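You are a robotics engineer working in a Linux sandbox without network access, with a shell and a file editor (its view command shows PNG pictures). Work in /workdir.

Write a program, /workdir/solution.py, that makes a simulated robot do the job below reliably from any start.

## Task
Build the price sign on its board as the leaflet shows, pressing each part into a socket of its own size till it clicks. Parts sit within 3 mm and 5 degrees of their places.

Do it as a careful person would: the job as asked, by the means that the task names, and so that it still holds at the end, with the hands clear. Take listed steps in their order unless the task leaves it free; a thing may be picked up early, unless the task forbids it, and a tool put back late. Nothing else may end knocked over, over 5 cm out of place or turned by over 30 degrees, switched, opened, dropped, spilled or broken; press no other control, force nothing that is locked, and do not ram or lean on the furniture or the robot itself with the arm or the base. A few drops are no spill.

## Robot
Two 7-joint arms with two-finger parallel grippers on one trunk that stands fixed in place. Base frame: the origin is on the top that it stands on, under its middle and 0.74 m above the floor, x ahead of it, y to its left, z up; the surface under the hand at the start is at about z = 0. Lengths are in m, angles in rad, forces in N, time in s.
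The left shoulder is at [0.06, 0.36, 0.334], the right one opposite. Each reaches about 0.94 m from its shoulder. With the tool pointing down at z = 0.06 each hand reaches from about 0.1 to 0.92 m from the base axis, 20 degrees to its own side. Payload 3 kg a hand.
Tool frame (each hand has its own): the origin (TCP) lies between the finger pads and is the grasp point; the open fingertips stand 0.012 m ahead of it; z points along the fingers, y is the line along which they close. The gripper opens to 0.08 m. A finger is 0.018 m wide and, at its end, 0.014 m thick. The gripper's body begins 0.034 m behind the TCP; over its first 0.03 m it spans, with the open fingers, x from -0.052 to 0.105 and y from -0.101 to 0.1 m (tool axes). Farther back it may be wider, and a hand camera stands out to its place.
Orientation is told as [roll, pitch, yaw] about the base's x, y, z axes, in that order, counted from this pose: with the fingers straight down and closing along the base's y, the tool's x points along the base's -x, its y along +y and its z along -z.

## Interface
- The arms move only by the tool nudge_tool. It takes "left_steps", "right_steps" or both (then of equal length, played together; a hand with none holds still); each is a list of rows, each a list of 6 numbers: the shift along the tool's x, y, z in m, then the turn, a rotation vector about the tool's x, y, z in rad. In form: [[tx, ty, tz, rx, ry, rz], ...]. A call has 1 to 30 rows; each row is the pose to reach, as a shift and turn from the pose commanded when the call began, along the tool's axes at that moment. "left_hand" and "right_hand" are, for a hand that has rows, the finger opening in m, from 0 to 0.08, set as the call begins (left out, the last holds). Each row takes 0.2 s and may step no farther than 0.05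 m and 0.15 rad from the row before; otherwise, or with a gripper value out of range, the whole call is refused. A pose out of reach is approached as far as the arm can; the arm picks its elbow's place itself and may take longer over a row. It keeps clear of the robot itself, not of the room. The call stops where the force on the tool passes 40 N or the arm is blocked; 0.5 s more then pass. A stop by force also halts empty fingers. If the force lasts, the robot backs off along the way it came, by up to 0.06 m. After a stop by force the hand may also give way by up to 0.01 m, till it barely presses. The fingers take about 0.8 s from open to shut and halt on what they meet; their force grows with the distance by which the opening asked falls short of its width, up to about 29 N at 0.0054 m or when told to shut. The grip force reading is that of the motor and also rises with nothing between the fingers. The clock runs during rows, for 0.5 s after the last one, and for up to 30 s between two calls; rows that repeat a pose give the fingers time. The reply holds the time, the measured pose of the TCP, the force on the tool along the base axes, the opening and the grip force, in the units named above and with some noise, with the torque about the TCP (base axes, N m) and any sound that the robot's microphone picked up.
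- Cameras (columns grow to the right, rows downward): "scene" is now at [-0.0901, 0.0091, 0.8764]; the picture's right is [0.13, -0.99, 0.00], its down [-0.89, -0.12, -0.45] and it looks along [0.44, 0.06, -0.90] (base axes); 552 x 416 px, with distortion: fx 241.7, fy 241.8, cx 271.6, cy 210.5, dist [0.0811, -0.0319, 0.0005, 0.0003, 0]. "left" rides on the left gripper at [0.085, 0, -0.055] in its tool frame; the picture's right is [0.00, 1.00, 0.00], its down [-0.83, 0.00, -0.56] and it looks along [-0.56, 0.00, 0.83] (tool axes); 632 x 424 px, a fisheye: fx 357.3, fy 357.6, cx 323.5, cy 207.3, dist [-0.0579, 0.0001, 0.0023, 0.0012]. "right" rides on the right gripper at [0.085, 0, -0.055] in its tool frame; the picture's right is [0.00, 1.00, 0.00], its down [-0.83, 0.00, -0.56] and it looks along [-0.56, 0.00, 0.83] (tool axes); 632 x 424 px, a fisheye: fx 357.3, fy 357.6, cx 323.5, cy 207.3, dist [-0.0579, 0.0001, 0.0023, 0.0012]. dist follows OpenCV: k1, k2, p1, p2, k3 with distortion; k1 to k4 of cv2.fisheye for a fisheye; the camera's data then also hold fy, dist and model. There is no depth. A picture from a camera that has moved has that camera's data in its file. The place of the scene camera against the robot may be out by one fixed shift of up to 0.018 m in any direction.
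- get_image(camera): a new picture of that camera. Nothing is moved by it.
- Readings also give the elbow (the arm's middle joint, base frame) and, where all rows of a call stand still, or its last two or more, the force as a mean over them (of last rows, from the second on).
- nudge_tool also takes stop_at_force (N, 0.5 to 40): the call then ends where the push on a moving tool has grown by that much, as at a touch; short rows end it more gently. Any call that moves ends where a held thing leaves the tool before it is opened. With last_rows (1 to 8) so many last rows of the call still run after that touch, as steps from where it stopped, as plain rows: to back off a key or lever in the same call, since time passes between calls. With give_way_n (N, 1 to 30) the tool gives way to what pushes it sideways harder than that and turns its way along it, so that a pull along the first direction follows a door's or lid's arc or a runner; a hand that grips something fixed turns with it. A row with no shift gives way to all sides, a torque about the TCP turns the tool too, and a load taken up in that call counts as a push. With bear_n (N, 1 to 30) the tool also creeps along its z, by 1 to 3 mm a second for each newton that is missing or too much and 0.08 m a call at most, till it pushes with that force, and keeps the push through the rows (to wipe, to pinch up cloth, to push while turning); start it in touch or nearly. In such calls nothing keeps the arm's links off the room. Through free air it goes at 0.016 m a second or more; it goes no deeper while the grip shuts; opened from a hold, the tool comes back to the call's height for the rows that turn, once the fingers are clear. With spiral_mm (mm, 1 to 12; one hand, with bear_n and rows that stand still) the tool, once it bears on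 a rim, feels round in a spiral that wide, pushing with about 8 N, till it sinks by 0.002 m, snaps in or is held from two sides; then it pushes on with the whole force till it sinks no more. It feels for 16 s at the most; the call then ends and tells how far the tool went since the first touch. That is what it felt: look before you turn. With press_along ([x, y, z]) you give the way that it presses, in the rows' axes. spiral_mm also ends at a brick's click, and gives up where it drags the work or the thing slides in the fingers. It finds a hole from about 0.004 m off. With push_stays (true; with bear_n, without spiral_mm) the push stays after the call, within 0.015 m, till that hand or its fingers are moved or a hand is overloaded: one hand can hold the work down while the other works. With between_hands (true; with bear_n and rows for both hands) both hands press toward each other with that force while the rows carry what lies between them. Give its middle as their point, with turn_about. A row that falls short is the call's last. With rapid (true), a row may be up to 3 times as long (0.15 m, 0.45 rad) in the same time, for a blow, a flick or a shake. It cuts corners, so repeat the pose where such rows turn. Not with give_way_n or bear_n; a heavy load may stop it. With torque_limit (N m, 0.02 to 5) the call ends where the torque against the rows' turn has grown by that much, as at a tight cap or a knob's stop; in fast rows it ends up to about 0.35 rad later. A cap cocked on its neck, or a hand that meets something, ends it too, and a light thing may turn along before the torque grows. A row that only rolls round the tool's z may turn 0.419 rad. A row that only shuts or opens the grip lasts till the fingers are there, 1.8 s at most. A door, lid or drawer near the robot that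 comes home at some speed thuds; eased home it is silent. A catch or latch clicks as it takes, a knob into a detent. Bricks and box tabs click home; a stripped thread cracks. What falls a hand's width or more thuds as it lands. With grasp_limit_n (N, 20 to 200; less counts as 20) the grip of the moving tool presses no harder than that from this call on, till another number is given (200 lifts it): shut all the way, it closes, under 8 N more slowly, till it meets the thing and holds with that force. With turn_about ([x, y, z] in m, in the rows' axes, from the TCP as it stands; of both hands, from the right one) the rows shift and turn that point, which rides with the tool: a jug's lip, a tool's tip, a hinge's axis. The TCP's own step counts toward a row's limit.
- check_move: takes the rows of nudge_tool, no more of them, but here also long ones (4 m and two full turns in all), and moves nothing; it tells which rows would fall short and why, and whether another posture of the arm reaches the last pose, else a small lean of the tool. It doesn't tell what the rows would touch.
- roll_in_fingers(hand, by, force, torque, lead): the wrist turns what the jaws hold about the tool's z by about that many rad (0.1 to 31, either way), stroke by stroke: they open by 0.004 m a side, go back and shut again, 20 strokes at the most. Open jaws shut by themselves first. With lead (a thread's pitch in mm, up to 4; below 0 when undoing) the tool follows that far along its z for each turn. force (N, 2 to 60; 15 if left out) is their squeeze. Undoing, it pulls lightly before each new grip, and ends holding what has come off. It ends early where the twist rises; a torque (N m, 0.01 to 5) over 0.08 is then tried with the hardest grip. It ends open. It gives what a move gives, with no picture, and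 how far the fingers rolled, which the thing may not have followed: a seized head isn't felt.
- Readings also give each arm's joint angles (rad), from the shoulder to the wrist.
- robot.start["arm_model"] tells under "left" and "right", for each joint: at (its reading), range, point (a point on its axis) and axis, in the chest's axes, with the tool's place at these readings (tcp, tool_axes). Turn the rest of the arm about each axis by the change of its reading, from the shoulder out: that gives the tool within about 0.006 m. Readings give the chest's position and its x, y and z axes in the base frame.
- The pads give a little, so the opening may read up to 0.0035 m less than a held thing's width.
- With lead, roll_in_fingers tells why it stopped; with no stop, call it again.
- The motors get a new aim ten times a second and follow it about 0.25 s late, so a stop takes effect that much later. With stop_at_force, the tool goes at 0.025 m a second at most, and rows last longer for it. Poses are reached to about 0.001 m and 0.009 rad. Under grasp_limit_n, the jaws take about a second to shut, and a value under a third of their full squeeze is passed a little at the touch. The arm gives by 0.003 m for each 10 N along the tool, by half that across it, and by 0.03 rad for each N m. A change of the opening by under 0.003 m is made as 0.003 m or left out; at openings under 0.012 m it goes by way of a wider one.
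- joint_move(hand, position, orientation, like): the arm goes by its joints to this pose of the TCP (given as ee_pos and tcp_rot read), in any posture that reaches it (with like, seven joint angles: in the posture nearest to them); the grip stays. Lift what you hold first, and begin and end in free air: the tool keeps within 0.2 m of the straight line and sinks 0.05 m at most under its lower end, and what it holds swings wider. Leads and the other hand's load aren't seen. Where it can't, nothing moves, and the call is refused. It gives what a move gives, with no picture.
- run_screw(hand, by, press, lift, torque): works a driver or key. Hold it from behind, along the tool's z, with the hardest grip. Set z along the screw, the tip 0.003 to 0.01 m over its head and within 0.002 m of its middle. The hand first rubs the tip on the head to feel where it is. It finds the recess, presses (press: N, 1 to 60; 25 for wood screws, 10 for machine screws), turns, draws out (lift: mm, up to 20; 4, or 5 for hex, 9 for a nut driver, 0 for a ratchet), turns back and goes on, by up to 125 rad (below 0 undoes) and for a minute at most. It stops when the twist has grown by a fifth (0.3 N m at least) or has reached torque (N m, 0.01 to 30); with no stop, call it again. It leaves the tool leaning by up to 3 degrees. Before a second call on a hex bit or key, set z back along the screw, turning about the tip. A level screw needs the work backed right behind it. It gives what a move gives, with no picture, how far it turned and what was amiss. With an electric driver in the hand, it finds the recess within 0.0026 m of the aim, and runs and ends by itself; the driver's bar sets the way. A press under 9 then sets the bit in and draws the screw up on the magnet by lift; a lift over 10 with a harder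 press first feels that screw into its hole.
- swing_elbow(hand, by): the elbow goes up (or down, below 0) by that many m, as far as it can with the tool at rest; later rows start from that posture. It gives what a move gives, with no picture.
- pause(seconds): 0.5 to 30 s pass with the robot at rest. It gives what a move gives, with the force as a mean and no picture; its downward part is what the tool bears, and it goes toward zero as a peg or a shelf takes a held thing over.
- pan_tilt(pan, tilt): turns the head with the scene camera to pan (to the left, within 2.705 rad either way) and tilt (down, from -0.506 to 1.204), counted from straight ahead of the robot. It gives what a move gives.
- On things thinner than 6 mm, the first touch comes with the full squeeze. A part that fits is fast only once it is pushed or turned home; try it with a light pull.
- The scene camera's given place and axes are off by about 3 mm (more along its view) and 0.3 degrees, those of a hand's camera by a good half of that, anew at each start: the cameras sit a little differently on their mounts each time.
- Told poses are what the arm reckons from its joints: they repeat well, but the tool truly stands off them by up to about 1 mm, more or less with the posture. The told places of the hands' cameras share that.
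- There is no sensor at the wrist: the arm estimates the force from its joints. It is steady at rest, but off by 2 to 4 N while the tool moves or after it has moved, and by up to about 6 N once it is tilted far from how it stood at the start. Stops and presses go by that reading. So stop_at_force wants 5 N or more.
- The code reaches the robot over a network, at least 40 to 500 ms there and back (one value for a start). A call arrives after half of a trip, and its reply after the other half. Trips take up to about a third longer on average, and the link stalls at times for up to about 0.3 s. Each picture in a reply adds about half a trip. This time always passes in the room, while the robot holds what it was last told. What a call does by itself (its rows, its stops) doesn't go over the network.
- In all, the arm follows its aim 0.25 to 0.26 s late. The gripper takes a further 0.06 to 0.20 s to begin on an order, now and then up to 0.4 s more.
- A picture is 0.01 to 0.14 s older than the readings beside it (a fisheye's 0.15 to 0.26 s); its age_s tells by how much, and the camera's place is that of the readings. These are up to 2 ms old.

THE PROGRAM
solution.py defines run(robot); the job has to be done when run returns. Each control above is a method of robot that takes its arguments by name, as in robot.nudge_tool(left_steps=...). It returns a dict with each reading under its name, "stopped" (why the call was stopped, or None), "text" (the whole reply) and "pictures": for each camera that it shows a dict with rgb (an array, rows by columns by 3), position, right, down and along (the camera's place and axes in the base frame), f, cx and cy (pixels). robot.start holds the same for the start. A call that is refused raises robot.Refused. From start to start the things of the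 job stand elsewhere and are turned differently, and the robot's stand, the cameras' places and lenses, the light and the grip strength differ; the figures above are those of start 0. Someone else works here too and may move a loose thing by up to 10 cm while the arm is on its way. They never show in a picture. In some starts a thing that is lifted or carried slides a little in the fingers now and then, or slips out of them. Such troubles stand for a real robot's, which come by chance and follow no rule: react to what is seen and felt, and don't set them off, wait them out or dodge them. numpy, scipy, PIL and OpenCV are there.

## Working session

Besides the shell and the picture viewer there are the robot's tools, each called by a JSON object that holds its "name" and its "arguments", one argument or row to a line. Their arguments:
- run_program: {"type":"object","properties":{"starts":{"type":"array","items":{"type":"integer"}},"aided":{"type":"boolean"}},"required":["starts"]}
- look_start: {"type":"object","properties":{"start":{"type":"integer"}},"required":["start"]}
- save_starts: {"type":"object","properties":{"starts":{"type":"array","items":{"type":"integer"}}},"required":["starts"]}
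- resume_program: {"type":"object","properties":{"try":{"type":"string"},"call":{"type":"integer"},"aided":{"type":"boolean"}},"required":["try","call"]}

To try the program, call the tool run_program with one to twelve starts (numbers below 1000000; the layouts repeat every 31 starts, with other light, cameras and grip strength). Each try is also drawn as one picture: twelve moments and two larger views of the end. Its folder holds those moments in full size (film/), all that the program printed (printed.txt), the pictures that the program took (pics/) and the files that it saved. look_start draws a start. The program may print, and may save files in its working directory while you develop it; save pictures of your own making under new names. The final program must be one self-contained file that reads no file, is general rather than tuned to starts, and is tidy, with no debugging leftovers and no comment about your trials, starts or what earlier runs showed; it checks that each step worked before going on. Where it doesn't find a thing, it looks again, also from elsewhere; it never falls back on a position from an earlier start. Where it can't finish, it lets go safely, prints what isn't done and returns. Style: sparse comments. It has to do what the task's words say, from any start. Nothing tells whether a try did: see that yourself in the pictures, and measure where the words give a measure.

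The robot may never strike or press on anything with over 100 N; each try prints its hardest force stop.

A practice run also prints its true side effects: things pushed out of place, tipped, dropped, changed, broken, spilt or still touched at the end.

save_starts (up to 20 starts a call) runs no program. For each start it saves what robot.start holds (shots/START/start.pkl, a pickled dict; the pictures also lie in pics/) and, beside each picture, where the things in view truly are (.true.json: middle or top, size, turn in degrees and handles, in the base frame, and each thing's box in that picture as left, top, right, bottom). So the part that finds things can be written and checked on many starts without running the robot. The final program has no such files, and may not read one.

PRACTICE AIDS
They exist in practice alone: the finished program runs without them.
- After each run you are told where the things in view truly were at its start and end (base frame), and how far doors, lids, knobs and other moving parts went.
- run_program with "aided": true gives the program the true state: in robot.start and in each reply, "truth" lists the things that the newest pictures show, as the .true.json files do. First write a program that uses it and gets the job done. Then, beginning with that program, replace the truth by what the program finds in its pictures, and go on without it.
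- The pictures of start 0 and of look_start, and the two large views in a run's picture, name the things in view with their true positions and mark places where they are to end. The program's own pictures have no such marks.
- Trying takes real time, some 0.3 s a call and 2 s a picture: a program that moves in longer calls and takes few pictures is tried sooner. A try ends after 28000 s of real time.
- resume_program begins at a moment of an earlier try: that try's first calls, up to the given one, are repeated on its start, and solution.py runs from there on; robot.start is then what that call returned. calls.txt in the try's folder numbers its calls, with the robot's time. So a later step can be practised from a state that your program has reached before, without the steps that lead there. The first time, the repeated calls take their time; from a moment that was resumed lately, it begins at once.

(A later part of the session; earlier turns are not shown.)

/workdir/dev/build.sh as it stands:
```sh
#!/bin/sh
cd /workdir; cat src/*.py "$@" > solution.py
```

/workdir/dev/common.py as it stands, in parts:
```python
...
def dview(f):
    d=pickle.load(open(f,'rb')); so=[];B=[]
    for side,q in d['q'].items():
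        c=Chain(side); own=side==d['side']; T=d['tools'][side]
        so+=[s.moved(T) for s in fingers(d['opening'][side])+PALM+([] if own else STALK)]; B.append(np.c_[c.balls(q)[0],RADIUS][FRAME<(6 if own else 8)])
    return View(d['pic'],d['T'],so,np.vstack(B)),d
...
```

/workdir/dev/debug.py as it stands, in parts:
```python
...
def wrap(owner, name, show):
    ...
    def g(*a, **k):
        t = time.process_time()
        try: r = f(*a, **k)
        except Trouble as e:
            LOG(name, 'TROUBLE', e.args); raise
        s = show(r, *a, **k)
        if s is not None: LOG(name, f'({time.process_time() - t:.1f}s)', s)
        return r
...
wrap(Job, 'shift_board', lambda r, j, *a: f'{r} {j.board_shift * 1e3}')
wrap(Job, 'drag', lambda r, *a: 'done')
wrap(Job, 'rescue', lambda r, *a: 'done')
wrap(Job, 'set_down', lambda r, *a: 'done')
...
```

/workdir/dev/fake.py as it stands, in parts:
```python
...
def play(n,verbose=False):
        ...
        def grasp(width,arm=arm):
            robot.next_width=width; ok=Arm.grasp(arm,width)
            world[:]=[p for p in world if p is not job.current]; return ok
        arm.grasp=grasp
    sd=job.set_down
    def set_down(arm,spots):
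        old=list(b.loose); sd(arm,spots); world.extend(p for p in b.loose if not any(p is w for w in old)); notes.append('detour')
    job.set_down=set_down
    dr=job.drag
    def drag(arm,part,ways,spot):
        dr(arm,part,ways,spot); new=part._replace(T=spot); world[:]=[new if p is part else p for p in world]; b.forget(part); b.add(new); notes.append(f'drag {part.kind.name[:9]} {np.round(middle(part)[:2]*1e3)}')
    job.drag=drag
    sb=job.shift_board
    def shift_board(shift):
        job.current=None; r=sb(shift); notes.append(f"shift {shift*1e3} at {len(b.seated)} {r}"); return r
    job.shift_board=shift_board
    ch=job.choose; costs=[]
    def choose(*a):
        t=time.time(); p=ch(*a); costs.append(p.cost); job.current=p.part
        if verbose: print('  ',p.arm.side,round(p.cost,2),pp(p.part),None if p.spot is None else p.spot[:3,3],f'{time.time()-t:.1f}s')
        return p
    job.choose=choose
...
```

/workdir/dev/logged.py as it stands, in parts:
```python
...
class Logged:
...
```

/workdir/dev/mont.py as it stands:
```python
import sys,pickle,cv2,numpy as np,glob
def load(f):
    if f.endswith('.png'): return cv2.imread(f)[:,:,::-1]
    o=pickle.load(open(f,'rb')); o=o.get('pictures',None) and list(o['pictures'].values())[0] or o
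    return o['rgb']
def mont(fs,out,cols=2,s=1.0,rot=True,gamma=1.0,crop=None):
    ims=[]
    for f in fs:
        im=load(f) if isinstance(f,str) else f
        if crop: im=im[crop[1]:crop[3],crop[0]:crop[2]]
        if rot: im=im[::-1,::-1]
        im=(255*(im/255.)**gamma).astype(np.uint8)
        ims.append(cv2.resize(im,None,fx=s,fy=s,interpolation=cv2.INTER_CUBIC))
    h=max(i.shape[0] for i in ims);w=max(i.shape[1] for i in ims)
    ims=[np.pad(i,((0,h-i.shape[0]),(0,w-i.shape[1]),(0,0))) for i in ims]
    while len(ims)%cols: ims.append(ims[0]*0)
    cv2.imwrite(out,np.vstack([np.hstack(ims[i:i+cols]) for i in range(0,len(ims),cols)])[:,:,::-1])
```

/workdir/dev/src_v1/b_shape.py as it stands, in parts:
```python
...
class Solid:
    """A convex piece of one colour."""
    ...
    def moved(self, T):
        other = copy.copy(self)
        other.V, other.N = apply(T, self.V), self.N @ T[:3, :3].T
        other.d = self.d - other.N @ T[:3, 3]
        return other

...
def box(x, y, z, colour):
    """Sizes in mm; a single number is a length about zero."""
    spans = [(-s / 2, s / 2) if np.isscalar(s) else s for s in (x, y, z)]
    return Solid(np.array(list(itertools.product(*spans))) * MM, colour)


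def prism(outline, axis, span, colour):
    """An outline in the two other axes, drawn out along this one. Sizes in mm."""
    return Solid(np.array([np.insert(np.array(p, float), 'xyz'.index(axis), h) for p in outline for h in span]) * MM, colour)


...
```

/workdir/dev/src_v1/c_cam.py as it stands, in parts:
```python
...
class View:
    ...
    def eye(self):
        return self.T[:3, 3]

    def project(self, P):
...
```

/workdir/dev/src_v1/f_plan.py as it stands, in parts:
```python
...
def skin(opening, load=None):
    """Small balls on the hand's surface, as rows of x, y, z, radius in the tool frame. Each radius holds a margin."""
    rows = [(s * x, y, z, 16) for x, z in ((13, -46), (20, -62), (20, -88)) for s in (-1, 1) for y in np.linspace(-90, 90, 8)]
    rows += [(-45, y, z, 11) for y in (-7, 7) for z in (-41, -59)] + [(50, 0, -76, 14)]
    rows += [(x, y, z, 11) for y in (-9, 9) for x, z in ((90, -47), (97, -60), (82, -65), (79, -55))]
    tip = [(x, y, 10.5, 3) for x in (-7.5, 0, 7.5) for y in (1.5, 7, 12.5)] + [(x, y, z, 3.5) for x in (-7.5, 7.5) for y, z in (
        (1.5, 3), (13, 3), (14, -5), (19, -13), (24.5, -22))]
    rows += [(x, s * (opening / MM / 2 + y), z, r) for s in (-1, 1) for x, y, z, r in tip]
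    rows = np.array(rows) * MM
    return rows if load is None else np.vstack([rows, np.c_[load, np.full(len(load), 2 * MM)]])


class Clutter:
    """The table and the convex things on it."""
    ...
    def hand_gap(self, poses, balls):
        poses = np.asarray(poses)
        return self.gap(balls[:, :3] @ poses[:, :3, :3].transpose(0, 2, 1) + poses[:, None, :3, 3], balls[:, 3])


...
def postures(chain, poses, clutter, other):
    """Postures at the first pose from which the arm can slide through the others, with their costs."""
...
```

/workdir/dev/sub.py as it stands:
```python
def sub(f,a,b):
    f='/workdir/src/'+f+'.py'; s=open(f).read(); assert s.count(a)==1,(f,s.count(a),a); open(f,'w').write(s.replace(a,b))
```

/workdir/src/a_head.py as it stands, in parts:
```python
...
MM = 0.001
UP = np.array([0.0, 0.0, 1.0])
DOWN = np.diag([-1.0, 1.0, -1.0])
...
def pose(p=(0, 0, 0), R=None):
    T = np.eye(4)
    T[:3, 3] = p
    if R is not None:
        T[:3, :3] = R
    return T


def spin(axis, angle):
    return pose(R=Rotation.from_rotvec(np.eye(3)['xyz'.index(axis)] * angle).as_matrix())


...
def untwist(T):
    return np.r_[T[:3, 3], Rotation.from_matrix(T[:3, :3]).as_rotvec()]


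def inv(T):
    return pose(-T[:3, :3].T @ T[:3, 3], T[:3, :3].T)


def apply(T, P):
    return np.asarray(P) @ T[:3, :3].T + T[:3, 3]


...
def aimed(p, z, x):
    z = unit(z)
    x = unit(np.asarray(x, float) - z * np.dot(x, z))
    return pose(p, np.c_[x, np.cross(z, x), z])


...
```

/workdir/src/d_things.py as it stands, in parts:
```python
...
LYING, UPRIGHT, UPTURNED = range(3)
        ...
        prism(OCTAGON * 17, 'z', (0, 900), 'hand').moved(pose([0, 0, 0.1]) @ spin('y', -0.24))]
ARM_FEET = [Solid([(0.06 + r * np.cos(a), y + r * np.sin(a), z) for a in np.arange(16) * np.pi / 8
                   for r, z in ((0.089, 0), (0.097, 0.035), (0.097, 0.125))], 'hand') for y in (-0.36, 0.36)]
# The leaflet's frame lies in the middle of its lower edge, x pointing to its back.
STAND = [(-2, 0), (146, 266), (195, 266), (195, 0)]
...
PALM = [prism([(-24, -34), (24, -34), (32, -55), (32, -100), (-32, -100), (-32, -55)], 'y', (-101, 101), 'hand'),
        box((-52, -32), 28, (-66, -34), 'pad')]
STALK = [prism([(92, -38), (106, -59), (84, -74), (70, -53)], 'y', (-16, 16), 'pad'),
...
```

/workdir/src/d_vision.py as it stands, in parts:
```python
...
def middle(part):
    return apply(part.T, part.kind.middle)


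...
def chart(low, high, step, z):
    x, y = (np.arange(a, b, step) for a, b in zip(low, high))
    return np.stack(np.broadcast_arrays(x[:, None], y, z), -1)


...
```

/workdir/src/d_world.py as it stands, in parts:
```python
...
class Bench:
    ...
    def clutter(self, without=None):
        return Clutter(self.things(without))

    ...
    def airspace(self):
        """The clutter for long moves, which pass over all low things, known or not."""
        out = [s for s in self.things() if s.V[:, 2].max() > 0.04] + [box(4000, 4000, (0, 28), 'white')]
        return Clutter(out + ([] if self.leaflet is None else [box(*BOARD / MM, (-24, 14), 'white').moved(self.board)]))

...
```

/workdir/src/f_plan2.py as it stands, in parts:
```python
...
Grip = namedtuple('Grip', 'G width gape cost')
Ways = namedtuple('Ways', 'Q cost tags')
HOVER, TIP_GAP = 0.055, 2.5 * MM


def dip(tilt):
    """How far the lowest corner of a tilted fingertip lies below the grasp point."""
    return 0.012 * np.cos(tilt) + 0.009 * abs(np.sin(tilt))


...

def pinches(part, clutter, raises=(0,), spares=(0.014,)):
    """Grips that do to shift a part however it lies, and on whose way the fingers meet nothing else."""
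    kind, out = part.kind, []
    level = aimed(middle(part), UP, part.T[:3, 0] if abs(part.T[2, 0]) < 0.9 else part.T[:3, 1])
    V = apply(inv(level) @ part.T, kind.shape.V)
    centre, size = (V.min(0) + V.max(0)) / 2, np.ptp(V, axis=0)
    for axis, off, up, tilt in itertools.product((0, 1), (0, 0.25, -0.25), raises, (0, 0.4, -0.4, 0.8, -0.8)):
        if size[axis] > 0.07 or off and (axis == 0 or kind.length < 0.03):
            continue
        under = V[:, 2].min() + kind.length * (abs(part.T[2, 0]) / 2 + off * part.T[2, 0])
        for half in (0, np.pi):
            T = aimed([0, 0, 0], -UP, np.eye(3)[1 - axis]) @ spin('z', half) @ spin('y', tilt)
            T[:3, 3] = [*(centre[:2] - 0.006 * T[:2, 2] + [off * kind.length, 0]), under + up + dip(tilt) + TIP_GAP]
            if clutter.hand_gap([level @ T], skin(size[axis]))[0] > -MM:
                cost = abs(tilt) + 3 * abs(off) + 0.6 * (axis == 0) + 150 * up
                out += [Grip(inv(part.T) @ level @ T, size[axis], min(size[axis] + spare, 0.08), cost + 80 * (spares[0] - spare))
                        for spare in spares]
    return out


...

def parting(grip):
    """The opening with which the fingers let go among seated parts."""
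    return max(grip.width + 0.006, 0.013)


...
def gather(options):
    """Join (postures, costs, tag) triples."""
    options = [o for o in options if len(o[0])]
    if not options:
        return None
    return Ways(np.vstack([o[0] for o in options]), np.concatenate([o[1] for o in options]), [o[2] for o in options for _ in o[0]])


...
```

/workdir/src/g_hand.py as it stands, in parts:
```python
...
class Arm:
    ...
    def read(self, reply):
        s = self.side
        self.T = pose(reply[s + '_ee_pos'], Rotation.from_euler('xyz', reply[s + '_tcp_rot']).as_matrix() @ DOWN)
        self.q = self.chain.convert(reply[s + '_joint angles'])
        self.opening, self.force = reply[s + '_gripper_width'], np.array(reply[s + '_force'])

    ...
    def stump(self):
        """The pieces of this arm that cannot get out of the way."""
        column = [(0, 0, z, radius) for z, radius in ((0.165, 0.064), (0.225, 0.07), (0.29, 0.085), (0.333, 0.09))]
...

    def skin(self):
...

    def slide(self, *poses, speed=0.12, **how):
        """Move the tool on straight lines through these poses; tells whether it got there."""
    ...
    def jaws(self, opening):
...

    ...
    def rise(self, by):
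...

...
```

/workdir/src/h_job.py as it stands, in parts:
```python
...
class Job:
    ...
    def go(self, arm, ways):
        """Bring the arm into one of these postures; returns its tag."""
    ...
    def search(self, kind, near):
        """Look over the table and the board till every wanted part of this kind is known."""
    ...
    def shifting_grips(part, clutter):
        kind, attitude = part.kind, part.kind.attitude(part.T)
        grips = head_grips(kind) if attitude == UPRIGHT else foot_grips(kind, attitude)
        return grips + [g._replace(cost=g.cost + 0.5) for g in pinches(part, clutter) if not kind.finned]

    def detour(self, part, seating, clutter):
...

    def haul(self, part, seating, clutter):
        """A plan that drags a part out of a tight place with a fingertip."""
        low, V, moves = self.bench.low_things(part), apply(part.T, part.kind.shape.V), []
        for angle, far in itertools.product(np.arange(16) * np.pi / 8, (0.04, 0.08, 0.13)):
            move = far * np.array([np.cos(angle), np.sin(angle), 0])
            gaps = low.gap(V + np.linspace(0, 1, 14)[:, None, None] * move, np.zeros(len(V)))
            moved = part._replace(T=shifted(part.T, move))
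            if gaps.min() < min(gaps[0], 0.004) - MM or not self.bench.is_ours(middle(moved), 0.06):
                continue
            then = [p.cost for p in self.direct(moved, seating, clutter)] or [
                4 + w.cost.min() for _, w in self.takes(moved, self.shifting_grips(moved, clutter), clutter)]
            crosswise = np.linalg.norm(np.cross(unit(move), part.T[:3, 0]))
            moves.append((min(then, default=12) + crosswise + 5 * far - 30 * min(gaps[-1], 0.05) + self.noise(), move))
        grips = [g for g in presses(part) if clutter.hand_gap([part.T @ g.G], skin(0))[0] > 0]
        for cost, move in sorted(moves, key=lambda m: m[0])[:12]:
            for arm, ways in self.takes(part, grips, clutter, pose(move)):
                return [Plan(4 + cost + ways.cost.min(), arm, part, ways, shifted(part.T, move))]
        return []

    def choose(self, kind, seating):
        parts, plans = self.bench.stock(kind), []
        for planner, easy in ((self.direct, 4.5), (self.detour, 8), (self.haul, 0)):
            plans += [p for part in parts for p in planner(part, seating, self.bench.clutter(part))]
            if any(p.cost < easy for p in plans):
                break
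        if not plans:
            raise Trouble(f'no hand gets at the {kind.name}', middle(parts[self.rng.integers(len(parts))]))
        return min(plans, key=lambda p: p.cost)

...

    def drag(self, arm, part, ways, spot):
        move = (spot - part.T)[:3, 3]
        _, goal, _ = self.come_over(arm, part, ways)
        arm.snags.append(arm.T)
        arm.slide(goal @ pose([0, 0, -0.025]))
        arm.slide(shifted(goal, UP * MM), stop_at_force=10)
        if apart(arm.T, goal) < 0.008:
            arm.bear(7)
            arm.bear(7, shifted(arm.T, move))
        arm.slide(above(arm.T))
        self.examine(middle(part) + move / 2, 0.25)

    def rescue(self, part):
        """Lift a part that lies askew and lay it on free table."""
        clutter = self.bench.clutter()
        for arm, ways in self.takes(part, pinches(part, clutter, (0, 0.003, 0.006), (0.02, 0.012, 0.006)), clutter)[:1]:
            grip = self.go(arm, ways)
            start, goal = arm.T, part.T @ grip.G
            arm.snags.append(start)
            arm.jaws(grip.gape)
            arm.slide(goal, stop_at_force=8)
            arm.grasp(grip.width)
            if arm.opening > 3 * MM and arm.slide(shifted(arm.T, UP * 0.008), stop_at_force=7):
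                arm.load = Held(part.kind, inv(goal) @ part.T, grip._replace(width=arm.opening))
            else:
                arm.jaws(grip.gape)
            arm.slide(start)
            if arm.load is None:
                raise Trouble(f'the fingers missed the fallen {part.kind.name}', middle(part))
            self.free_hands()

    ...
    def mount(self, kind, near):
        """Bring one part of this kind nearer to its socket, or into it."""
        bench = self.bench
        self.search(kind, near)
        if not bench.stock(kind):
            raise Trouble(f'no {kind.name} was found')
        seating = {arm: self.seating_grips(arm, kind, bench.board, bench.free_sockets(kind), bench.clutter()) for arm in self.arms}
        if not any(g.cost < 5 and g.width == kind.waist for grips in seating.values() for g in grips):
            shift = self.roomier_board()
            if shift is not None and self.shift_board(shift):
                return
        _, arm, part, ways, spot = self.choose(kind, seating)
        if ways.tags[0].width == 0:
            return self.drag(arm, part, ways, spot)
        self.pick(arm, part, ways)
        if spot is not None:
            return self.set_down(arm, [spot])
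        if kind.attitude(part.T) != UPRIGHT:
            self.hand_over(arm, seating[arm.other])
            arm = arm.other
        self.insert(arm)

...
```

```bash
cd /workdir; cat > dev/probe10.py <<'E'

import re
def run(robot):
    global ROBOT
    ROBOT = robot = Logged(robot)
    job = Job(robot); arm = job.arms[0]; out = []
    for a in job.arms: a.rise(0.38 - a.T[2, 3])
    arm.jaws(0.03)
    air = job.bench.airspace()
    def tool(phi, r, z, tilt, yaw=0, half=0):
        return pose(arm.chain.base * [1, 1, 0]) @ spin('z', phi) @ pose([r, 0, z]) @ spin('z', yaw) @ spin('y', tilt) @ pose(R=DOWN) @ spin('z', half)
    T = tool(1.03, 0.35, 0.2, 0)
    Q, cost = postures(arm.chain, [T], air, arm.other.stump()); job.go(arm, gather([(Q, cost, None)]))
    for tilt in (0, 0.8, 0.9, 1.0, 1.1, 1.2, 1.3):
        arm.slide(tool(1.03, 0.35, 0.08, tilt)); arm.slide(tool(1.03, 0.35, 0.055 if tilt > 1.05 else 0.035, tilt), stop_at_force=6)
        f0 = robot.pause(seconds=0.5)['left_force']
        arm.slide(tool(1.03, 0.35, 0.008, tilt), speed=0.008, stop_at_force=6)
        r = robot.pause(seconds=0.5)
        print(tilt, 'z', arm.T[2, 3] * 1e3, 'tip', (arm.T[2, 3] - dip(tilt)) * 1e3, 'F', np.array(r['left_force']) - f0, 'M', r['left_ft_torque'])
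        arm.rise(0.04)
    arm.slide(tool(1.03, 0.35, 0.2, 0.9))
    for phi in (1.1, 0.3, -0.7):
        arm.slide(*[tool(p, 0.3, 0.2, 0.9) for p in np.linspace(np.arctan2(arm.T[1, 3] - 0.36, arm.T[0, 3] - 0.06), phi, 8)])
        for tilt, yaw, z in itertools.product((0.9, 1.0, 1.1, 1.2), (0, 0.4, -0.4, 0.7), (0.02,)):
            rs = np.arange(0.15, 0.08, -0.003)
            poses = [tool(phi, 0.27, z + 0.05, tilt, yaw), tool(phi, 0.21, z, tilt, yaw)] + [tool(phi, r, z, tilt, yaw) for r in rs]
            text = robot.check_move(left_steps=[untwist(inv(arm.T) @ P).tolist() for P in poses])['text']
            m = re.search(r'\(row (\d+): ([^;]*); short by ([\d.]+)', text)
            if m:
                T = poses[max(int(m[1]) - 2, 0)]
                print(phi, tilt, yaw, 'last ok', round(1e3 * np.hypot(T[0, 3] - .06, T[1, 3] - .36)), m[2][:30], m[3], 'mygap', round(1e3 * Clutter(ARM_FEET, -1).hand_gap([T], skin(0.03))[0], 1))
            else: print(phi, tilt, yaw, 'all ok')
E
dev/build.sh dev/logged.py dev/probe10.py
```

```text
(no output)
```

{"name": "run_program", "arguments": {
  "starts": [16],
  "aided": true
}}

```text
start 16: the program ran to its end; ended at 109 s after 99 calls; force stops 0; side effects: none; picture: runs/023_start16/film.png
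truly, at the start (base frame, m): sign board middle [0.325, 0.15, 0.012], turned -90.0 degrees; short red bar middle [0.407, 0.55, 0.007], turned 95.0 degrees; short red bar middle [0.291, 0.419, 0.007], turned 180.0 degrees; short red bar middle [0.227, 0.521, 0.007], turned 173.0 degrees; long red bar middle [0.346, 0.532, 0.007], turned 130.0 degrees; long red bar middle [0.4, 0.354, 0.007], turned -40.0 degrees; long red bar middle [0.219, 0.418, 0.007], turned 56.0 degrees; long red bar middle [0.47, 0.321, 0.007], turned -21.0 degrees; short green bar middle [0.427, -0.289, 0.006], turned -161.0 degrees; short green bar middle [0.365, -0.071, 0.006], turned 157.0 degrees; short green bar middle [0.464, -0.007, 0.006], turned -21.0 degrees; long green bar middle [0.165, 0.085, 0.006], turned 35.0 degrees; long green bar middle [0.454, -0.116, 0.006], turned 150.0 degrees; long green bar middle [0.225, -0.043, 0.006], turned 0.0 degrees; long green bar middle [0.495, -0.199, 0.006], turned 111.0 degrees; yellow dot middle [0.43, 0.423, 0.007], turned 32.0 degrees
truly, at the end (base frame, m): sign board middle [0.325, 0.15, 0.012], turned -90.0 degrees; short red bar middle [0.407, 0.55, 0.007], turned 95.0 degrees; short red bar middle [0.291, 0.419, 0.007], turned 180.0 degrees; short red bar middle [0.227, 0.521, 0.007], turned 173.0 degrees; long red bar middle [0.346, 0.532, 0.007], turned 130.0 degrees; long red bar middle [0.4, 0.354, 0.007], turned -40.0 degrees; long red bar middle [0.219, 0.418, 0.007], turned 56.0 degrees; long red bar middle [0.47, 0.321, 0.007], turned -21.0 degrees; short green bar middle [0.427, -0.289, 0.006], turned -161.0 degrees; short green bar middle [0.365, -0.071, 0.006], turned 157.0 degrees; short green bar middle [0.464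, -0.007, 0.006], turned -21.0 degrees; long green bar middle [0.165, 0.085, 0.006], turned 35.0 degrees; long green bar middle [0.454, -0.116, 0.006], turned 150.0 degrees; long green bar middle [0.225, -0.043, 0.006], turned 0.0 degrees; long green bar middle [0.495, -0.199, 0.006], turned 111.0 degrees; yellow dot middle [0.43, 0.423, 0.007], turned 32.0 degrees
et the robot's 0.004 mygap -24.2
1.1 1.2 -0.4 last ok 96 the arm would meet the robot's 0.004 mygap -19.4
1.1 1.2 0.7 last ok 99 the arm would meet the robot's 0.005 mygap -22.5
0.3 0.9 0 last ok 120 the arm would meet the robot's 0.003 mygap -6.7
0.3 0.9 0.4 last ok 120 the arm would meet the robot's 0.006 mygap -7.9
0.3 0.9 -0.4 last ok 123 the arm would meet the robot's 0.003 mygap -4.7
0.3 0.9 0.7 last ok 123 the arm would meet the robot's 0.003 mygap -3.6
0.3 1.0 0 last ok 108 the arm would meet the robot's 0.005 mygap -8.7
0.3 1.0 0.4 last ok 111 the arm would meet the robot's 0.004 mygap -8.0
0.3 1.0 -0.4 last ok 111 the arm would meet the robot's 0.006 mygap -7.0
0.3 1.0 0.7 last ok 114 the arm would meet the robot's 0.004 mygap -8.3
0.3 1.1 0 last ok 96 the arm would meet the robot's 0.006 mygap -10.5
0.3 1.1 0.4 last ok 102 the arm would meet the robot's 0.003 mygap -12.9
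0.3 1.1 -0.4 last ok 102 the arm would meet the robot's 0.005 mygap -13.7
0.3 1.1 0.7 last ok 108 the arm would meet the robot's 0.004 mygap -14.1
0.3 1.2 0 last ok 90 the arm would meet the robot's 0.004 mygap -16.4
0.3 1.2 0.4 last ok 96 the arm would meet the robot's 0.005 mygap -18.6
0.3 1.2 -0.4 last ok 102 the arm would meet the robot's 0.003 mygap -13.8
0.3 1.2 0.7 last ok 105 the arm would meet the robot's 0.006 mygap -16.9
-0.7 0.9 0 last ok 123 the arm would meet the robot's 0.005 mygap -3.9
-0.7 0.9 0.4 last ok 126 the arm would meet the robot's 0.005 mygap -1.8
-0.7 0.9 -0.4 last ok 126 the arm would meet the robot's 0.005 mygap -2.0
-0.7 0.9 0.7 last ok 126 the arm would meet the robot's 0.005 mygap -1.8
-0.7 1.0 0 last ok 114 the arm would meet the robot's 0.004 mygap -2.8
-0.7 1.0 0.4 last ok 117 the arm would meet the robot's 0.004 mygap -1.1
-0.7 1.0 -0.4 last ok 117 the arm would meet the robot's 0.004 mygap -2.2
-0.7 1.0 0.7 last ok 117 the arm would meet the robot's 0.006 mygap -4.6
-0.7 1.1 0 last ok 102 the arm would meet the robot's 0.005 mygap -4.8
-0.7 1.1 0.4 last ok 105 the arm would meet the robot's 0.006 mygap -10.7
-0.7 1.1 -0.4 last ok 105 the arm would meet the robot's 0.006 mygap -10.1
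-0.7 1.1 0.7 last ok 114 the arm would meet the robot's 0.005 mygap -7.7
-0.7 1.2 0 last ok 93 the arm would meet the robot's 0.003 mygap -13.4
-0.7 1.2 0.4 last ok 102 the arm would meet the robot's 0.004 mygap -13.7
-0.7 1.2 -0.4 last ok 102 the arm would meet the robot's 0.004 mygap -12.9
-0.7 1.2 0.7 last ok 111 the arm would meet the robot's 0.006 mygap -10.7
```

```bash
cd /workdir; head -24 runs/023_start16/printed.txt | cut -c1-200; grep stop_at runs/023_start16/log.txt | cut -c1-300 | sed 's/q=\[[^]]*\]//' | cut -c1-230; ls runs/023_start16/film
```

```text
0 z 12.3 tip 0.29999999999999993 F [ 0.3  2.4 -1.2] M [-0.13, 0.33, -0.03]
0.8 z 14.8 tip -0.016685330261688447 F [ 1.3 -0.1 -2.4] M [0.21, 0.08, 0.07]
0.9 z 14.7 tip 0.1907381941046761 F [ 0.7 -2.2  0.9] M [0.53, -0.03, -0.26]
1.0 z 19.2 tip 5.1431334663112525 F [-1.2 -0.7 -0.5] M [0.29, 0.05, -0.14]
1.1 z 25.9 tip 12.435980302340154 F [ 0.3  0.4 -0.1] M [0.44, -0.03, 0.0]
1.2 z 31.9 tip 19.163355172574878 F [ 2.1 -0.6  0.7] M [0.36, 0.01, -0.11]
1.3 z 38.1 tip 26.217990387750216 F [-1.7 -0.3  0.5] M [0.34, 0.18, -0.06]
1.1 0.9 0 last ok 111 the arm would meet the robot's 0.006 mygap -15.3
1.1 0.9 0.4 last ok 114 the arm would meet the robot's 0.006 mygap -14.0
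1.1 0.9 -0.4 last ok 117 the arm would meet the robot's 0.003 mygap -10.8
1.1 0.9 0.7 last ok 117 the arm would meet the robot's 0.003 mygap -9.6
1.1 1.0 0 last ok 102 the arm would meet the robot's 0.004 mygap -14.3
1.1 1.0 0.4 last ok 105 the arm would meet the robot's 0.004 mygap -14.2
1.1 1.0 -0.4 last ok 105 the arm would meet the robot's 0.005 mygap -13.1
1.1 1.0 0.7 last ok 108 the arm would meet the robot's 0.003 mygap -13.8
1.1 1.1 0 last ok 90 the arm would meet the robot's 0.006 mygap -16.2
1.1 1.1 0.4 last ok 93 the arm would meet the robot's 0.006 mygap -21.3
1.1 1.1 -0.4 last ok 96 the arm would meet the robot's 0.006 mygap -19.4
1.1 1.1 0.7 last ok 102 the arm would meet the robot's 0.004 mygap -19.6
1.1 1.2 0 last ok 84 the arm would meet the robot's 0.004 mygap -22.1
1.1 1.2 0.4 last ok 90 the arm would meet the robot's 0.004 mygap -24.2
1.1 1.2 -0.4 last ok 96 the arm would meet the robot's 0.004 mygap -19.4
1.1 1.2 0.7 last ok 99 the arm would meet the robot's 0.005 mygap -22.5
0.3 0.9 0 last ok 120 the arm would meet the robot's 0.003 mygap -6.7
7 [9] nudge_tool {'left_steps': '2 rows to [-0.12 -1.23 45.29  6.   -4.01  1.99]', 'stop_at_force': 6} -> t=12.5 p=[240.6 660.2  34.8]  F=[1.2, -2.9, 1.4] w=0.0296 g=0.1 
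9 [13] nudge_tool {'left_steps': '17 rows to [ 0.36  0.33 26.8  -2.    1.    1.  ]', 'stop_at_force': 6} -> t=17.9 p=[240.5 659.4  12.3]  F=[1.3, -0.3, 0.3] w=0.0296 g=0.1 stopped in row 17 (left hand): the force on the tool chang
13 [17] nudge_tool {'left_steps': '2 rows to [-32.27   0.32  31.37  -1.57   4.    -1.4 ]', 'stop_at_force': 6} -> t=25.5 p=[239.8 659.9  35. ]  F=[0.6, -0.3, 3.9] w=0.0296 g=0.1 
15 [21] nudge_tool {'left_steps': '17 rows to [-19.65  -0.38  18.51   3.41  -3.01   3.47]', 'stop_at_force': 6} -> t=30.5 p=[240.1 661.   14.8]  F=[1.9, -0.6, 2.3] w=0.0296 g=0.1 stopped in row 15 (left hand): the force on the too
19 [25] nudge_tool {'left_steps': '2 rows to [-35.92   0.    28.09  -1.43  -2.    -1.24]', 'stop_at_force': 6} -> t=36.6 p=[240.4 660.   35. ]  F=[1.0, 1.2, 2.2] w=0.0296 g=0.0 
21 [28] nudge_tool {'left_steps': '17 rows to [-21.18   0.26  16.75  -1.43  -4.    -1.23]', 'stop_at_force': 6} -> t=41.5 p=[240.6 660.1  14.7]  F=[2.0, -1.2, 3.6] w=0.0296 g=0.0 stopped in row 15 (left hand): the force on the too
25 [33] nudge_tool {'left_steps': '2 rows to [-37.76  -0.42  25.22  -0.     2.     0.  ]', 'stop_at_force': 6} -> t=47.6 p=[240.4 659.7  34.7]  F=[2.0, 0.3, 3.6] w=0.0296 g=0.0 
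27 [37] nudge_tool {'left_steps': '17 rows to [-22.57   0.39  14.26  -0.32  -0.    -1.08]', 'stop_at_force': 6} -> t=52.0 p=[240.7 659.8  19.2]  F=[0.9, -0.6, 3.1] w=0.0296 g=0.0 stopped in row 12 (left hand): the force on the too
31 [41] nudge_tool {'left_steps': '2 rows to [-22.09   0.24  11.94   2.32  -3.     1.35]', 'stop_at_force': 6} -> t=57.2 p=[240.1 660.2  54.5]  F=[0.9, -0.2, 3.3] w=0.0296 g=0.0 
33 [44] nudge_tool {'left_steps': '30 rows to [-41.51  -0.23  20.96   1.32  -5.     1.34]', 'stop_at_force': 6} -> t=63.3 p=[240.3 660.9  25.9]  F=[1.3, 0.2, 3.4] w=0.0296 g=0.2 stopped in row 21 (left hand): the force on the tool
37 [49] nudge_tool {'left_steps': '2 rows to [-24.03   0.59   9.95   2.07   1.     0.36]', 'stop_at_force': 6} -> t=68.6 p=[239.6 660.4  54.1]  F=[1.7, 0.6, 3.2] w=0.0296 g=0.1 
39 [52] nudge_tool {'left_steps': '29 rows to [-42.99  -0.75  16.66   1.2   -1.     1.08]', 'stop_at_force': 6} -> t=73.7 p=[240.2 659.7  31.9]  F=[3.6, 0.2, 4.0] w=0.0296 g=0.0 stopped in row 16 (left hand): the force on the tool
43 [57] nudge_tool {'left_steps': '2 rows to [-24.79  -0.17   7.14  -5.22  -0.01  -1.6 ]', 'stop_at_force': 6} -> t=78.9 p=[240.1 660.2  55. ]  F=[2.2, 1.1, 3.7] w=0.0296 g=0.0 
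45 [60] nudge_tool {'left_steps': '30 rows to [-45.29   0.    12.56  -5.25  -2.01  -1.85]', 'stop_at_force': 6} -> t=83.4 p=[240.1 659.8  38.1]  F=[0.6, 0.6, 4.3] w=0.0296 g=0.2 stopped in row 13 (left hand): the force on the tool
00_0s.png
01_12s.png
02_18s.png
03_30s.png
04_43s.png
05_49s.png
06_63s.png
07_69s.png
08_79s.png
09_90s.png
10_98s.png
11_109s.png
```

```bash
cd /workdir/dev; export OMP_NUM_THREADS=1; cat > t13.py <<'E'
from common import *
ims=[]
for run,at in (('022_start12',(0.098,0.457)),('022_start5',(0.146,-0.435)),('022_start7',(0.139,-0.44))):
    best=sorted(glob.glob(f'/workdir/runs/{run}/v*.pkl'),key=lambda f:np.linalg.norm(dview(f)[0].eye-[*at,0]))[0]
    v,d=dview(best); P=chart(np.array(at)-0.09,np.array(at)+0.09,0.4*MM,0.003)
    px=v.project(P.reshape(-1,3)).reshape(*P.shape[:2],2).astype(np.float32)
    im=cv2.remap((255*(v.rgb/255)**0.6).astype(np.uint8),px[...,0],px[...,1],cv2.INTER_CUBIC)
    r=np.hypot(P[...,0]-0.06,abs(P[...,1])-0.36)
    im[abs(r-0.089)<0.00025]=(255,255,0); im[abs(r-0.11)<0.00025]=(255,0,255)
    ims.append(im); print(best,v.eye)
from PIL import Image
Image.fromarray(np.hstack([i[:450,:450] for i in ims])).save('m0.png')
E
python3 t13.py
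```

```text
/workdir/runs/022_start12/v0012_look.pkl [0.15 0.42 0.41]
/workdir/runs/022_start5/v0022_come_over.pkl [ 0.22 -0.46  0.18]
/workdir/runs/022_start7/v0022_come_over.pkl [ 0.22 -0.47  0.18]
```

View /workdir/dev/m0.png

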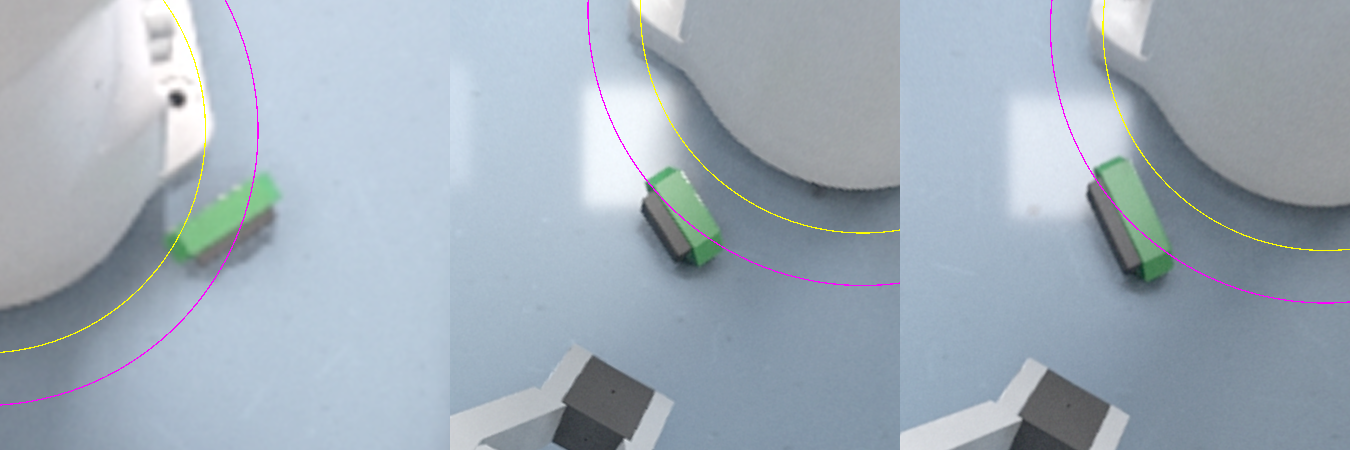

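```bash
cd /workdir/dev; export OMP_NUM_THREADS=1; cat > e1.py <<'E'
from sub import sub
import re
sub('d_things','''ARM_FEET = [Solid([(0.06 + r * np.cos(a), y + r * np.sin(a), z) for a in np.arange(16) * np.pi / 8
                   for r, z in ((0.089, 0), (0.097, 0.035), (0.097, 0.125))], 'hand') for y in (-0.36, 0.36)]
''','''CIRCLE = np.array([(np.cos(a), np.sin(a)) for a in np.arange(16) * np.pi / 8])
# Each arm's foot with its flange, and above it the room that the robot keeps its hands out of.
ARM_FEET = [solid.moved(pose([0.06, 0.36 * s, 0])) for s in (-1, 1) for solid in (
    prism(CIRCLE * 76, 'z', (0, 80), 'hand'), prism([(-150, -75), (15, -94), (40, -65), (40, 65), (15, 94), (-150, 75)], 'z', (0, 20), 'hand'),
    prism(CIRCLE * 93 - [0, 5 * s], 'z', (48, 130), 'hand'))]
''')
sub('d_things',"box((-52, -32), 28, (-66, -34), 'pad')","box((-52, -32), 28, (-66, -46), 'pad')")
sub('f_plan','''[(-45, y, z, 11) for y in (-7, 7) for z in (-41, -59)]''','''[(-46, y, z, 10) for y in (-7, 7) for z in (-52, -60)]''')
s=open('../src/f_plan2.py').read()
a,b=s.index('def pinches('),s.index('def parting(')
s=s[:a]+'''def plate_grips():
    """Grips on the strip of a lying visor's plate that stands above its fin."""
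    return [Grip(aimed([x, TIP_GAP + dip(tilt), 0.00425], [0, -1, 0], [1, 0, 0]) @ spin('z', half) @ spin('y', tilt),
                 0.0085, 0.021, abs(tilt) + 25 * abs(x)) for x in (0, 0.025, -0.025) for tilt, _ in LEANS for half in (0, np.pi)]


def pinches(part, clutter, raises=(0,), spares=(0.014, 0.008)):
    """Grips that do to shift a part however it lies, and on whose way the fingers meet nothing else."""
    kind, out = part.kind, []
    level = aimed(middle(part), UP, part.T[:3, 0] if abs(part.T[2, 0]) < 0.9 else part.T[:3, 1])
    V = apply(inv(level) @ part.T, kind.shape.V)
    centre, size = (V.min(0) + V.max(0)) / 2, np.ptp(V, axis=0)
    for axis, off, skew, (tilt, lift), up, half in itertools.product(
            (0, 1), (0, 0.2, -0.2, 0.36, -0.36), (0, 0.35, -0.35), LEANS, raises, (0, np.pi)):
        if size[axis] > 0.07 or skew and not (axis and off):
            continue
        under = V[:, 2].min() + kind.length * (abs(part.T[2, 0]) / 2 + axis * off * part.T[2, 0])
        T = aimed([0, 0, 0], -UP, np.eye(3)[1 - axis]) @ spin('z', half + skew) @ spin('y', tilt)
        T[:3, 3] = [*(centre - 0.006 * T[:3, 2] + off * size * np.eye(3)[1 - axis])[:2], under + max(up, lift) + dip(tilt) + TIP_GAP]
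        if clutter.hand_gap([level @ T], skin(size[axis]))[0] > -MM:
            cost = abs(tilt) + 3 * abs(off) + 3 * abs(skew) + 0.6 * (axis == 0) + 150 * max(up, lift)
            out += [Grip(inv(part.T) @ level @ T, size[axis], min(size[axis] + spare + 0.012 * abs(skew), 0.08),
                         cost + 80 * (spares[0] - spare)) for spare in spares]
    return out


'''+s[b:]
s=s.replace('''HOVER, TIP_GAP = 0.055, 2.5 * MM
''','''HOVER, TIP_GAP = 0.055, 2.5 * MM
# Tilts of the hand, camera up, with the lift that each needs to keep the hand's body off the table.
LEANS = ((0, 0), (0.4, 0), (-0.4, 0), (0.75, 0), (0.93, 0), (1.0, 0.0045))
''')
open('../src/f_plan2.py','w').write(s)
s=open('../src/h_job.py').read()
a,b=s.index('    def haul('),s.index('    def choose(')
s=s[:a]+s[b:]
a,b=s.index('    def drag('),s.index('    def rescue(')
s=s[:a]+s[b:]
open('../src/h_job.py','w').write(s)
sub('h_job',"((self.direct, 4.5), (self.detour, 8), (self.haul, 0))","((self.direct, 4.5), (self.detour, 0))")
sub('h_job','''        if ways.tags[0].width == 0:
            return self.drag(arm, part, ways, spot)
''','')
sub('h_job','''        return grips + [g._replace(cost=g.cost + 0.5) for g in pinches(part, clutter) if not kind.finned]
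''','''        others = plate_grips() * (attitude == LYING) if kind.finned else pinches(part, clutter)
        return grips + [g._replace(cost=g.cost + 0.5) for g in others]
''')
s=open('fake.py').read()
a,b=s.index('    dr=job.drag'),s.index('    sb=job.shift_board')
s=s[:a]+s[b:]
s=s.replace("p=ch(*a); costs.append(p.cost); job.current=p.part","p=ch(*a); costs.append(p.cost); job.current=p.part\n        g=p.ways.tags[p.ways.cost.argmin()]\n        if p.spot is not None and g.cost>1.2: notes.append(f'{p.part.kind.name[:9]}{np.round(middle(p.part)[:2]*1e3)} g{g.cost:.1f}')")
open('fake.py','w').write(s)
s=open('debug.py').read().replace("wrap(Job, 'drag', lambda r, *a: 'done')\n","")
open('debug.py','w').write(s)
E
python3 e1.py; cat ../src/b_shape.py | sed -n 1,45p; (timeout 560 python3 fake.py 12 7 1 2 3 6 8 10 25 27 28 > f0.txt 2>&1 &  timeout 560 python3 fake.py 5 11 15 16 17 22 23 24 29 30 > f1.txt 2>&1; wait); cat f0.txt f1.txt | cut -c1-400
```

```text
# ---------------------------------------------------------------- shapes

class Solid:
    """A convex piece of one colour."""

    def __init__(self, corners, colour):
        self.V, self.colour = np.array(corners, float), colour
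        planes = np.unique(ConvexHull(self.V).equations.round(7) + 0.0, axis=0)
        self.N, self.d = planes[:, :3], planes[:, 3]

    def moved(self, T):
        other = copy.copy(self)
        other.V, other.N = apply(T, self.V), self.N @ T[:3, :3].T
        other.d = self.d - other.N @ T[:3, 3]
        return other

    def edges(self):
        on = abs(self.V @ self.N.T + self.d) < 1e-6
        for i, j in itertools.combinations(range(len(self.V)), 2):
            faces = np.flatnonzero(on[i] & on[j])
            if len(faces) == 2:
                yield self.V[i], self.V[j], self.N[faces[0]], self.N[faces[1]]

    def depth(self, eye, rays):
        """Distance along each ray to the solid, infinite for a miss."""
        slope = rays @ self.N.T
        t = -(self.N @ eye + self.d) / np.where(slope == 0, 1e-12, slope)
        near, far = np.where(slope < 0, t, 0).max(1), np.where(slope >= 0, t, np.inf).min(1)
        return np.where(near < far, near, np.inf)


def box(x, y, z, colour):
    """Sizes in mm; a single number is a length about zero."""
    spans = [(-s / 2, s / 2) if np.isscalar(s) else s for s in (x, y, z)]
    return Solid(np.array(list(itertools.product(*spans))) * MM, colour)


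def prism(outline, axis, span, colour):
    """An outline in the two other axes, drawn out along this one. Sizes in mm."""
    return Solid(np.array([np.insert(np.array(p, float), 'xyz'.index(axis), h) for p in outline for h in span]) * MM, colour)


class Shape:
    """Solids with points strung along their edges."""

12 38s moves 219 short 0 max 5.2 {'detour': 15, 'no hand gets at the long green bar': 12} LEFT ['long green bar/0 [ 98.1  457.01   6.  ] -57 s=0.88']
7 20s moves 159 short 0 max 5.1 {'detour': 4, 'long red [102.  20.] g1.5': 1, 'long gree[  63. -222.] g1.4': 1}  
1 23s moves 140 short 0 max 5.0 {'detour': 4, 'long gree[ 171. -265.] g1.5': 1, 'no hand gets at the visor': 12} LEFT ['visor/0 [489.07  37.22   5.67] -87 s=0.81']
2 21s moves 169 short 0 max 6.5 {'detour': 6, 'long red [159. 254.] g2.0': 1, 'yellow do[500. 232.] g2.1': 1, 'visor[154. 505.] g1.2': 1}  
3 25s moves 177 short 0 max 4.9 {'detour': 7, 'long red [487.  25.] g1.6': 1, 'long red [562. 273.] g1.5': 1}  
6 15s moves 129 short 0 max 4.9 {'yellow do[178. 291.] g1.2': 1, 'detour': 1, 'no hand gets at the visor': 12} LEFT ['visor/0 [  77.1  -178.45    5.67] 164 s=0.87']
8 20s moves 145 short 0 max 4.4 {'detour': 5, 'no hand gets at the visor': 12} LEFT ['visor/0 [167.2  -16.45   5.67] 94 s=0.93']
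10 21s moves 200 short 0 max 5.0 {'short red[202. 373.] g1.2': 1, 'detour': 4}  
25 19s moves 160 short 0 max 6.3 {'detour': 2, 'yellow do[171. 395.] g3.1': 1}  
27 20s moves 176 short 0 max 5.1 {'short red[197. 280.] g1.5': 1, 'detour': 5, 'short gre[ 186. -275.] g1.5': 1}  
28 33s moves 190 short 0 max 4.9 {'long red [120. 501.] g1.4': 1, 'detour': 3, 'no hand gets at the visor': 12} LEFT ['visor/0 [482.66 165.7    5.67] -109 s=0.82']
5 27s moves 170 short 0 max 4.1 {'short red[237. 320.] g1.2': 1, 'detour': 4}  
11 30s moves 201 short 0 max 6.4 {'detour': 8, 'short red[172. 312.] g1.5': 1, 'shift [37.  0.  0.] at 9 True': 1}  
15 21s moves 172 short 0 max 4.5 {'detour': 5, 'long red [568. 368.] g1.5': 1, 'visor[204. 485.] g1.2': 1}  
16 26s moves 176 short 0 max 4.4 {'short red[291. 418.] g1.2': 1, 'detour': 4, 'visor[260. 328.] g1.4': 1}  
17 23s moves 168 short 0 max 6.2 {'detour': 6, 'long red [216. 417.] g1.4': 1, 'long red [204. 314.] g1.4': 1, 'short gre[ 144. -279.] g2.5': 1}  
22 22s moves 175 short 0 max 5.3 {'short red[185. 466.] g1.2': 1, 'detour': 5, 'short red[118. 477.] g1.4': 1, 'long gree[102. -25.] g1.2': 1}  
23 20s moves 177 short 0 max 5.0 {'detour': 7, 'long red [197. 295.] g1.5': 1, 'blue driv[128.   5.] g1.9': 1}  
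24 19s moves 170 short 0 max 4.4 {'detour': 6, 'long red [540. 153.] g1.5': 1}  
29 17s moves 162 short 0 max 3.4 {'detour': 3, 'there is no place for the long green bar': 1}  
30 28s moves 159 short 0 max 4.7 {'detour': 2, 'no hand gets at the visor': 12} LEFT ['visor/0 [205.18 366.85   5.67] 85 s=0.92']
```

```bash
cd /workdir/dev; export OMP_NUM_THREADS=1; cat maps.py; python3 maps.py 1 6 8 28 30 12
```

```text
from replay import *
ims=[]
for n in map(int,sys.argv[1:]):
    V,_=stage(n); b=load_bench(n); y=b.leaflet[1,3]; P=chart([-0.08,y-0.75],[0.7,y+0.75],2*MM,0.005); pic,_=mosaic(V,P)
    im=np.ascontiguousarray(np.uint8(np.clip(pic*[95,110,125],0,255)))
    px=lambda Q:np.int32((np.asarray(Q)[:,:2]-P[0,0,:2])/(2*MM))[:,::-1].copy()
    for s in b.strays: cv2.polylines(im,[cv2.convexHull(px(s.V))],True,(255,0,255),1)
    for p in b.loose: cv2.polylines(im,[cv2.convexHull(px(apply(p.T,p.kind.shape.V)))],True,(0,255,255) if p.kind.attitude(p.T)==0 else (255,255,0),1)
    for s in b.stands: cv2.polylines(im,[cv2.convexHull(px(s.V))],True,(255,128,0),1)
    im=im[::-1,::-1].copy(); cv2.putText(im,str(n),(5,20),0,0.7,(255,0,0),2); ims.append(im[:390,:750])
cv2.imwrite('/workdir/dev/m0.png',np.vstack([np.hstack(ims[i:i+2]) for i in range(0,len(ims),2)])[...,::-1])
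```

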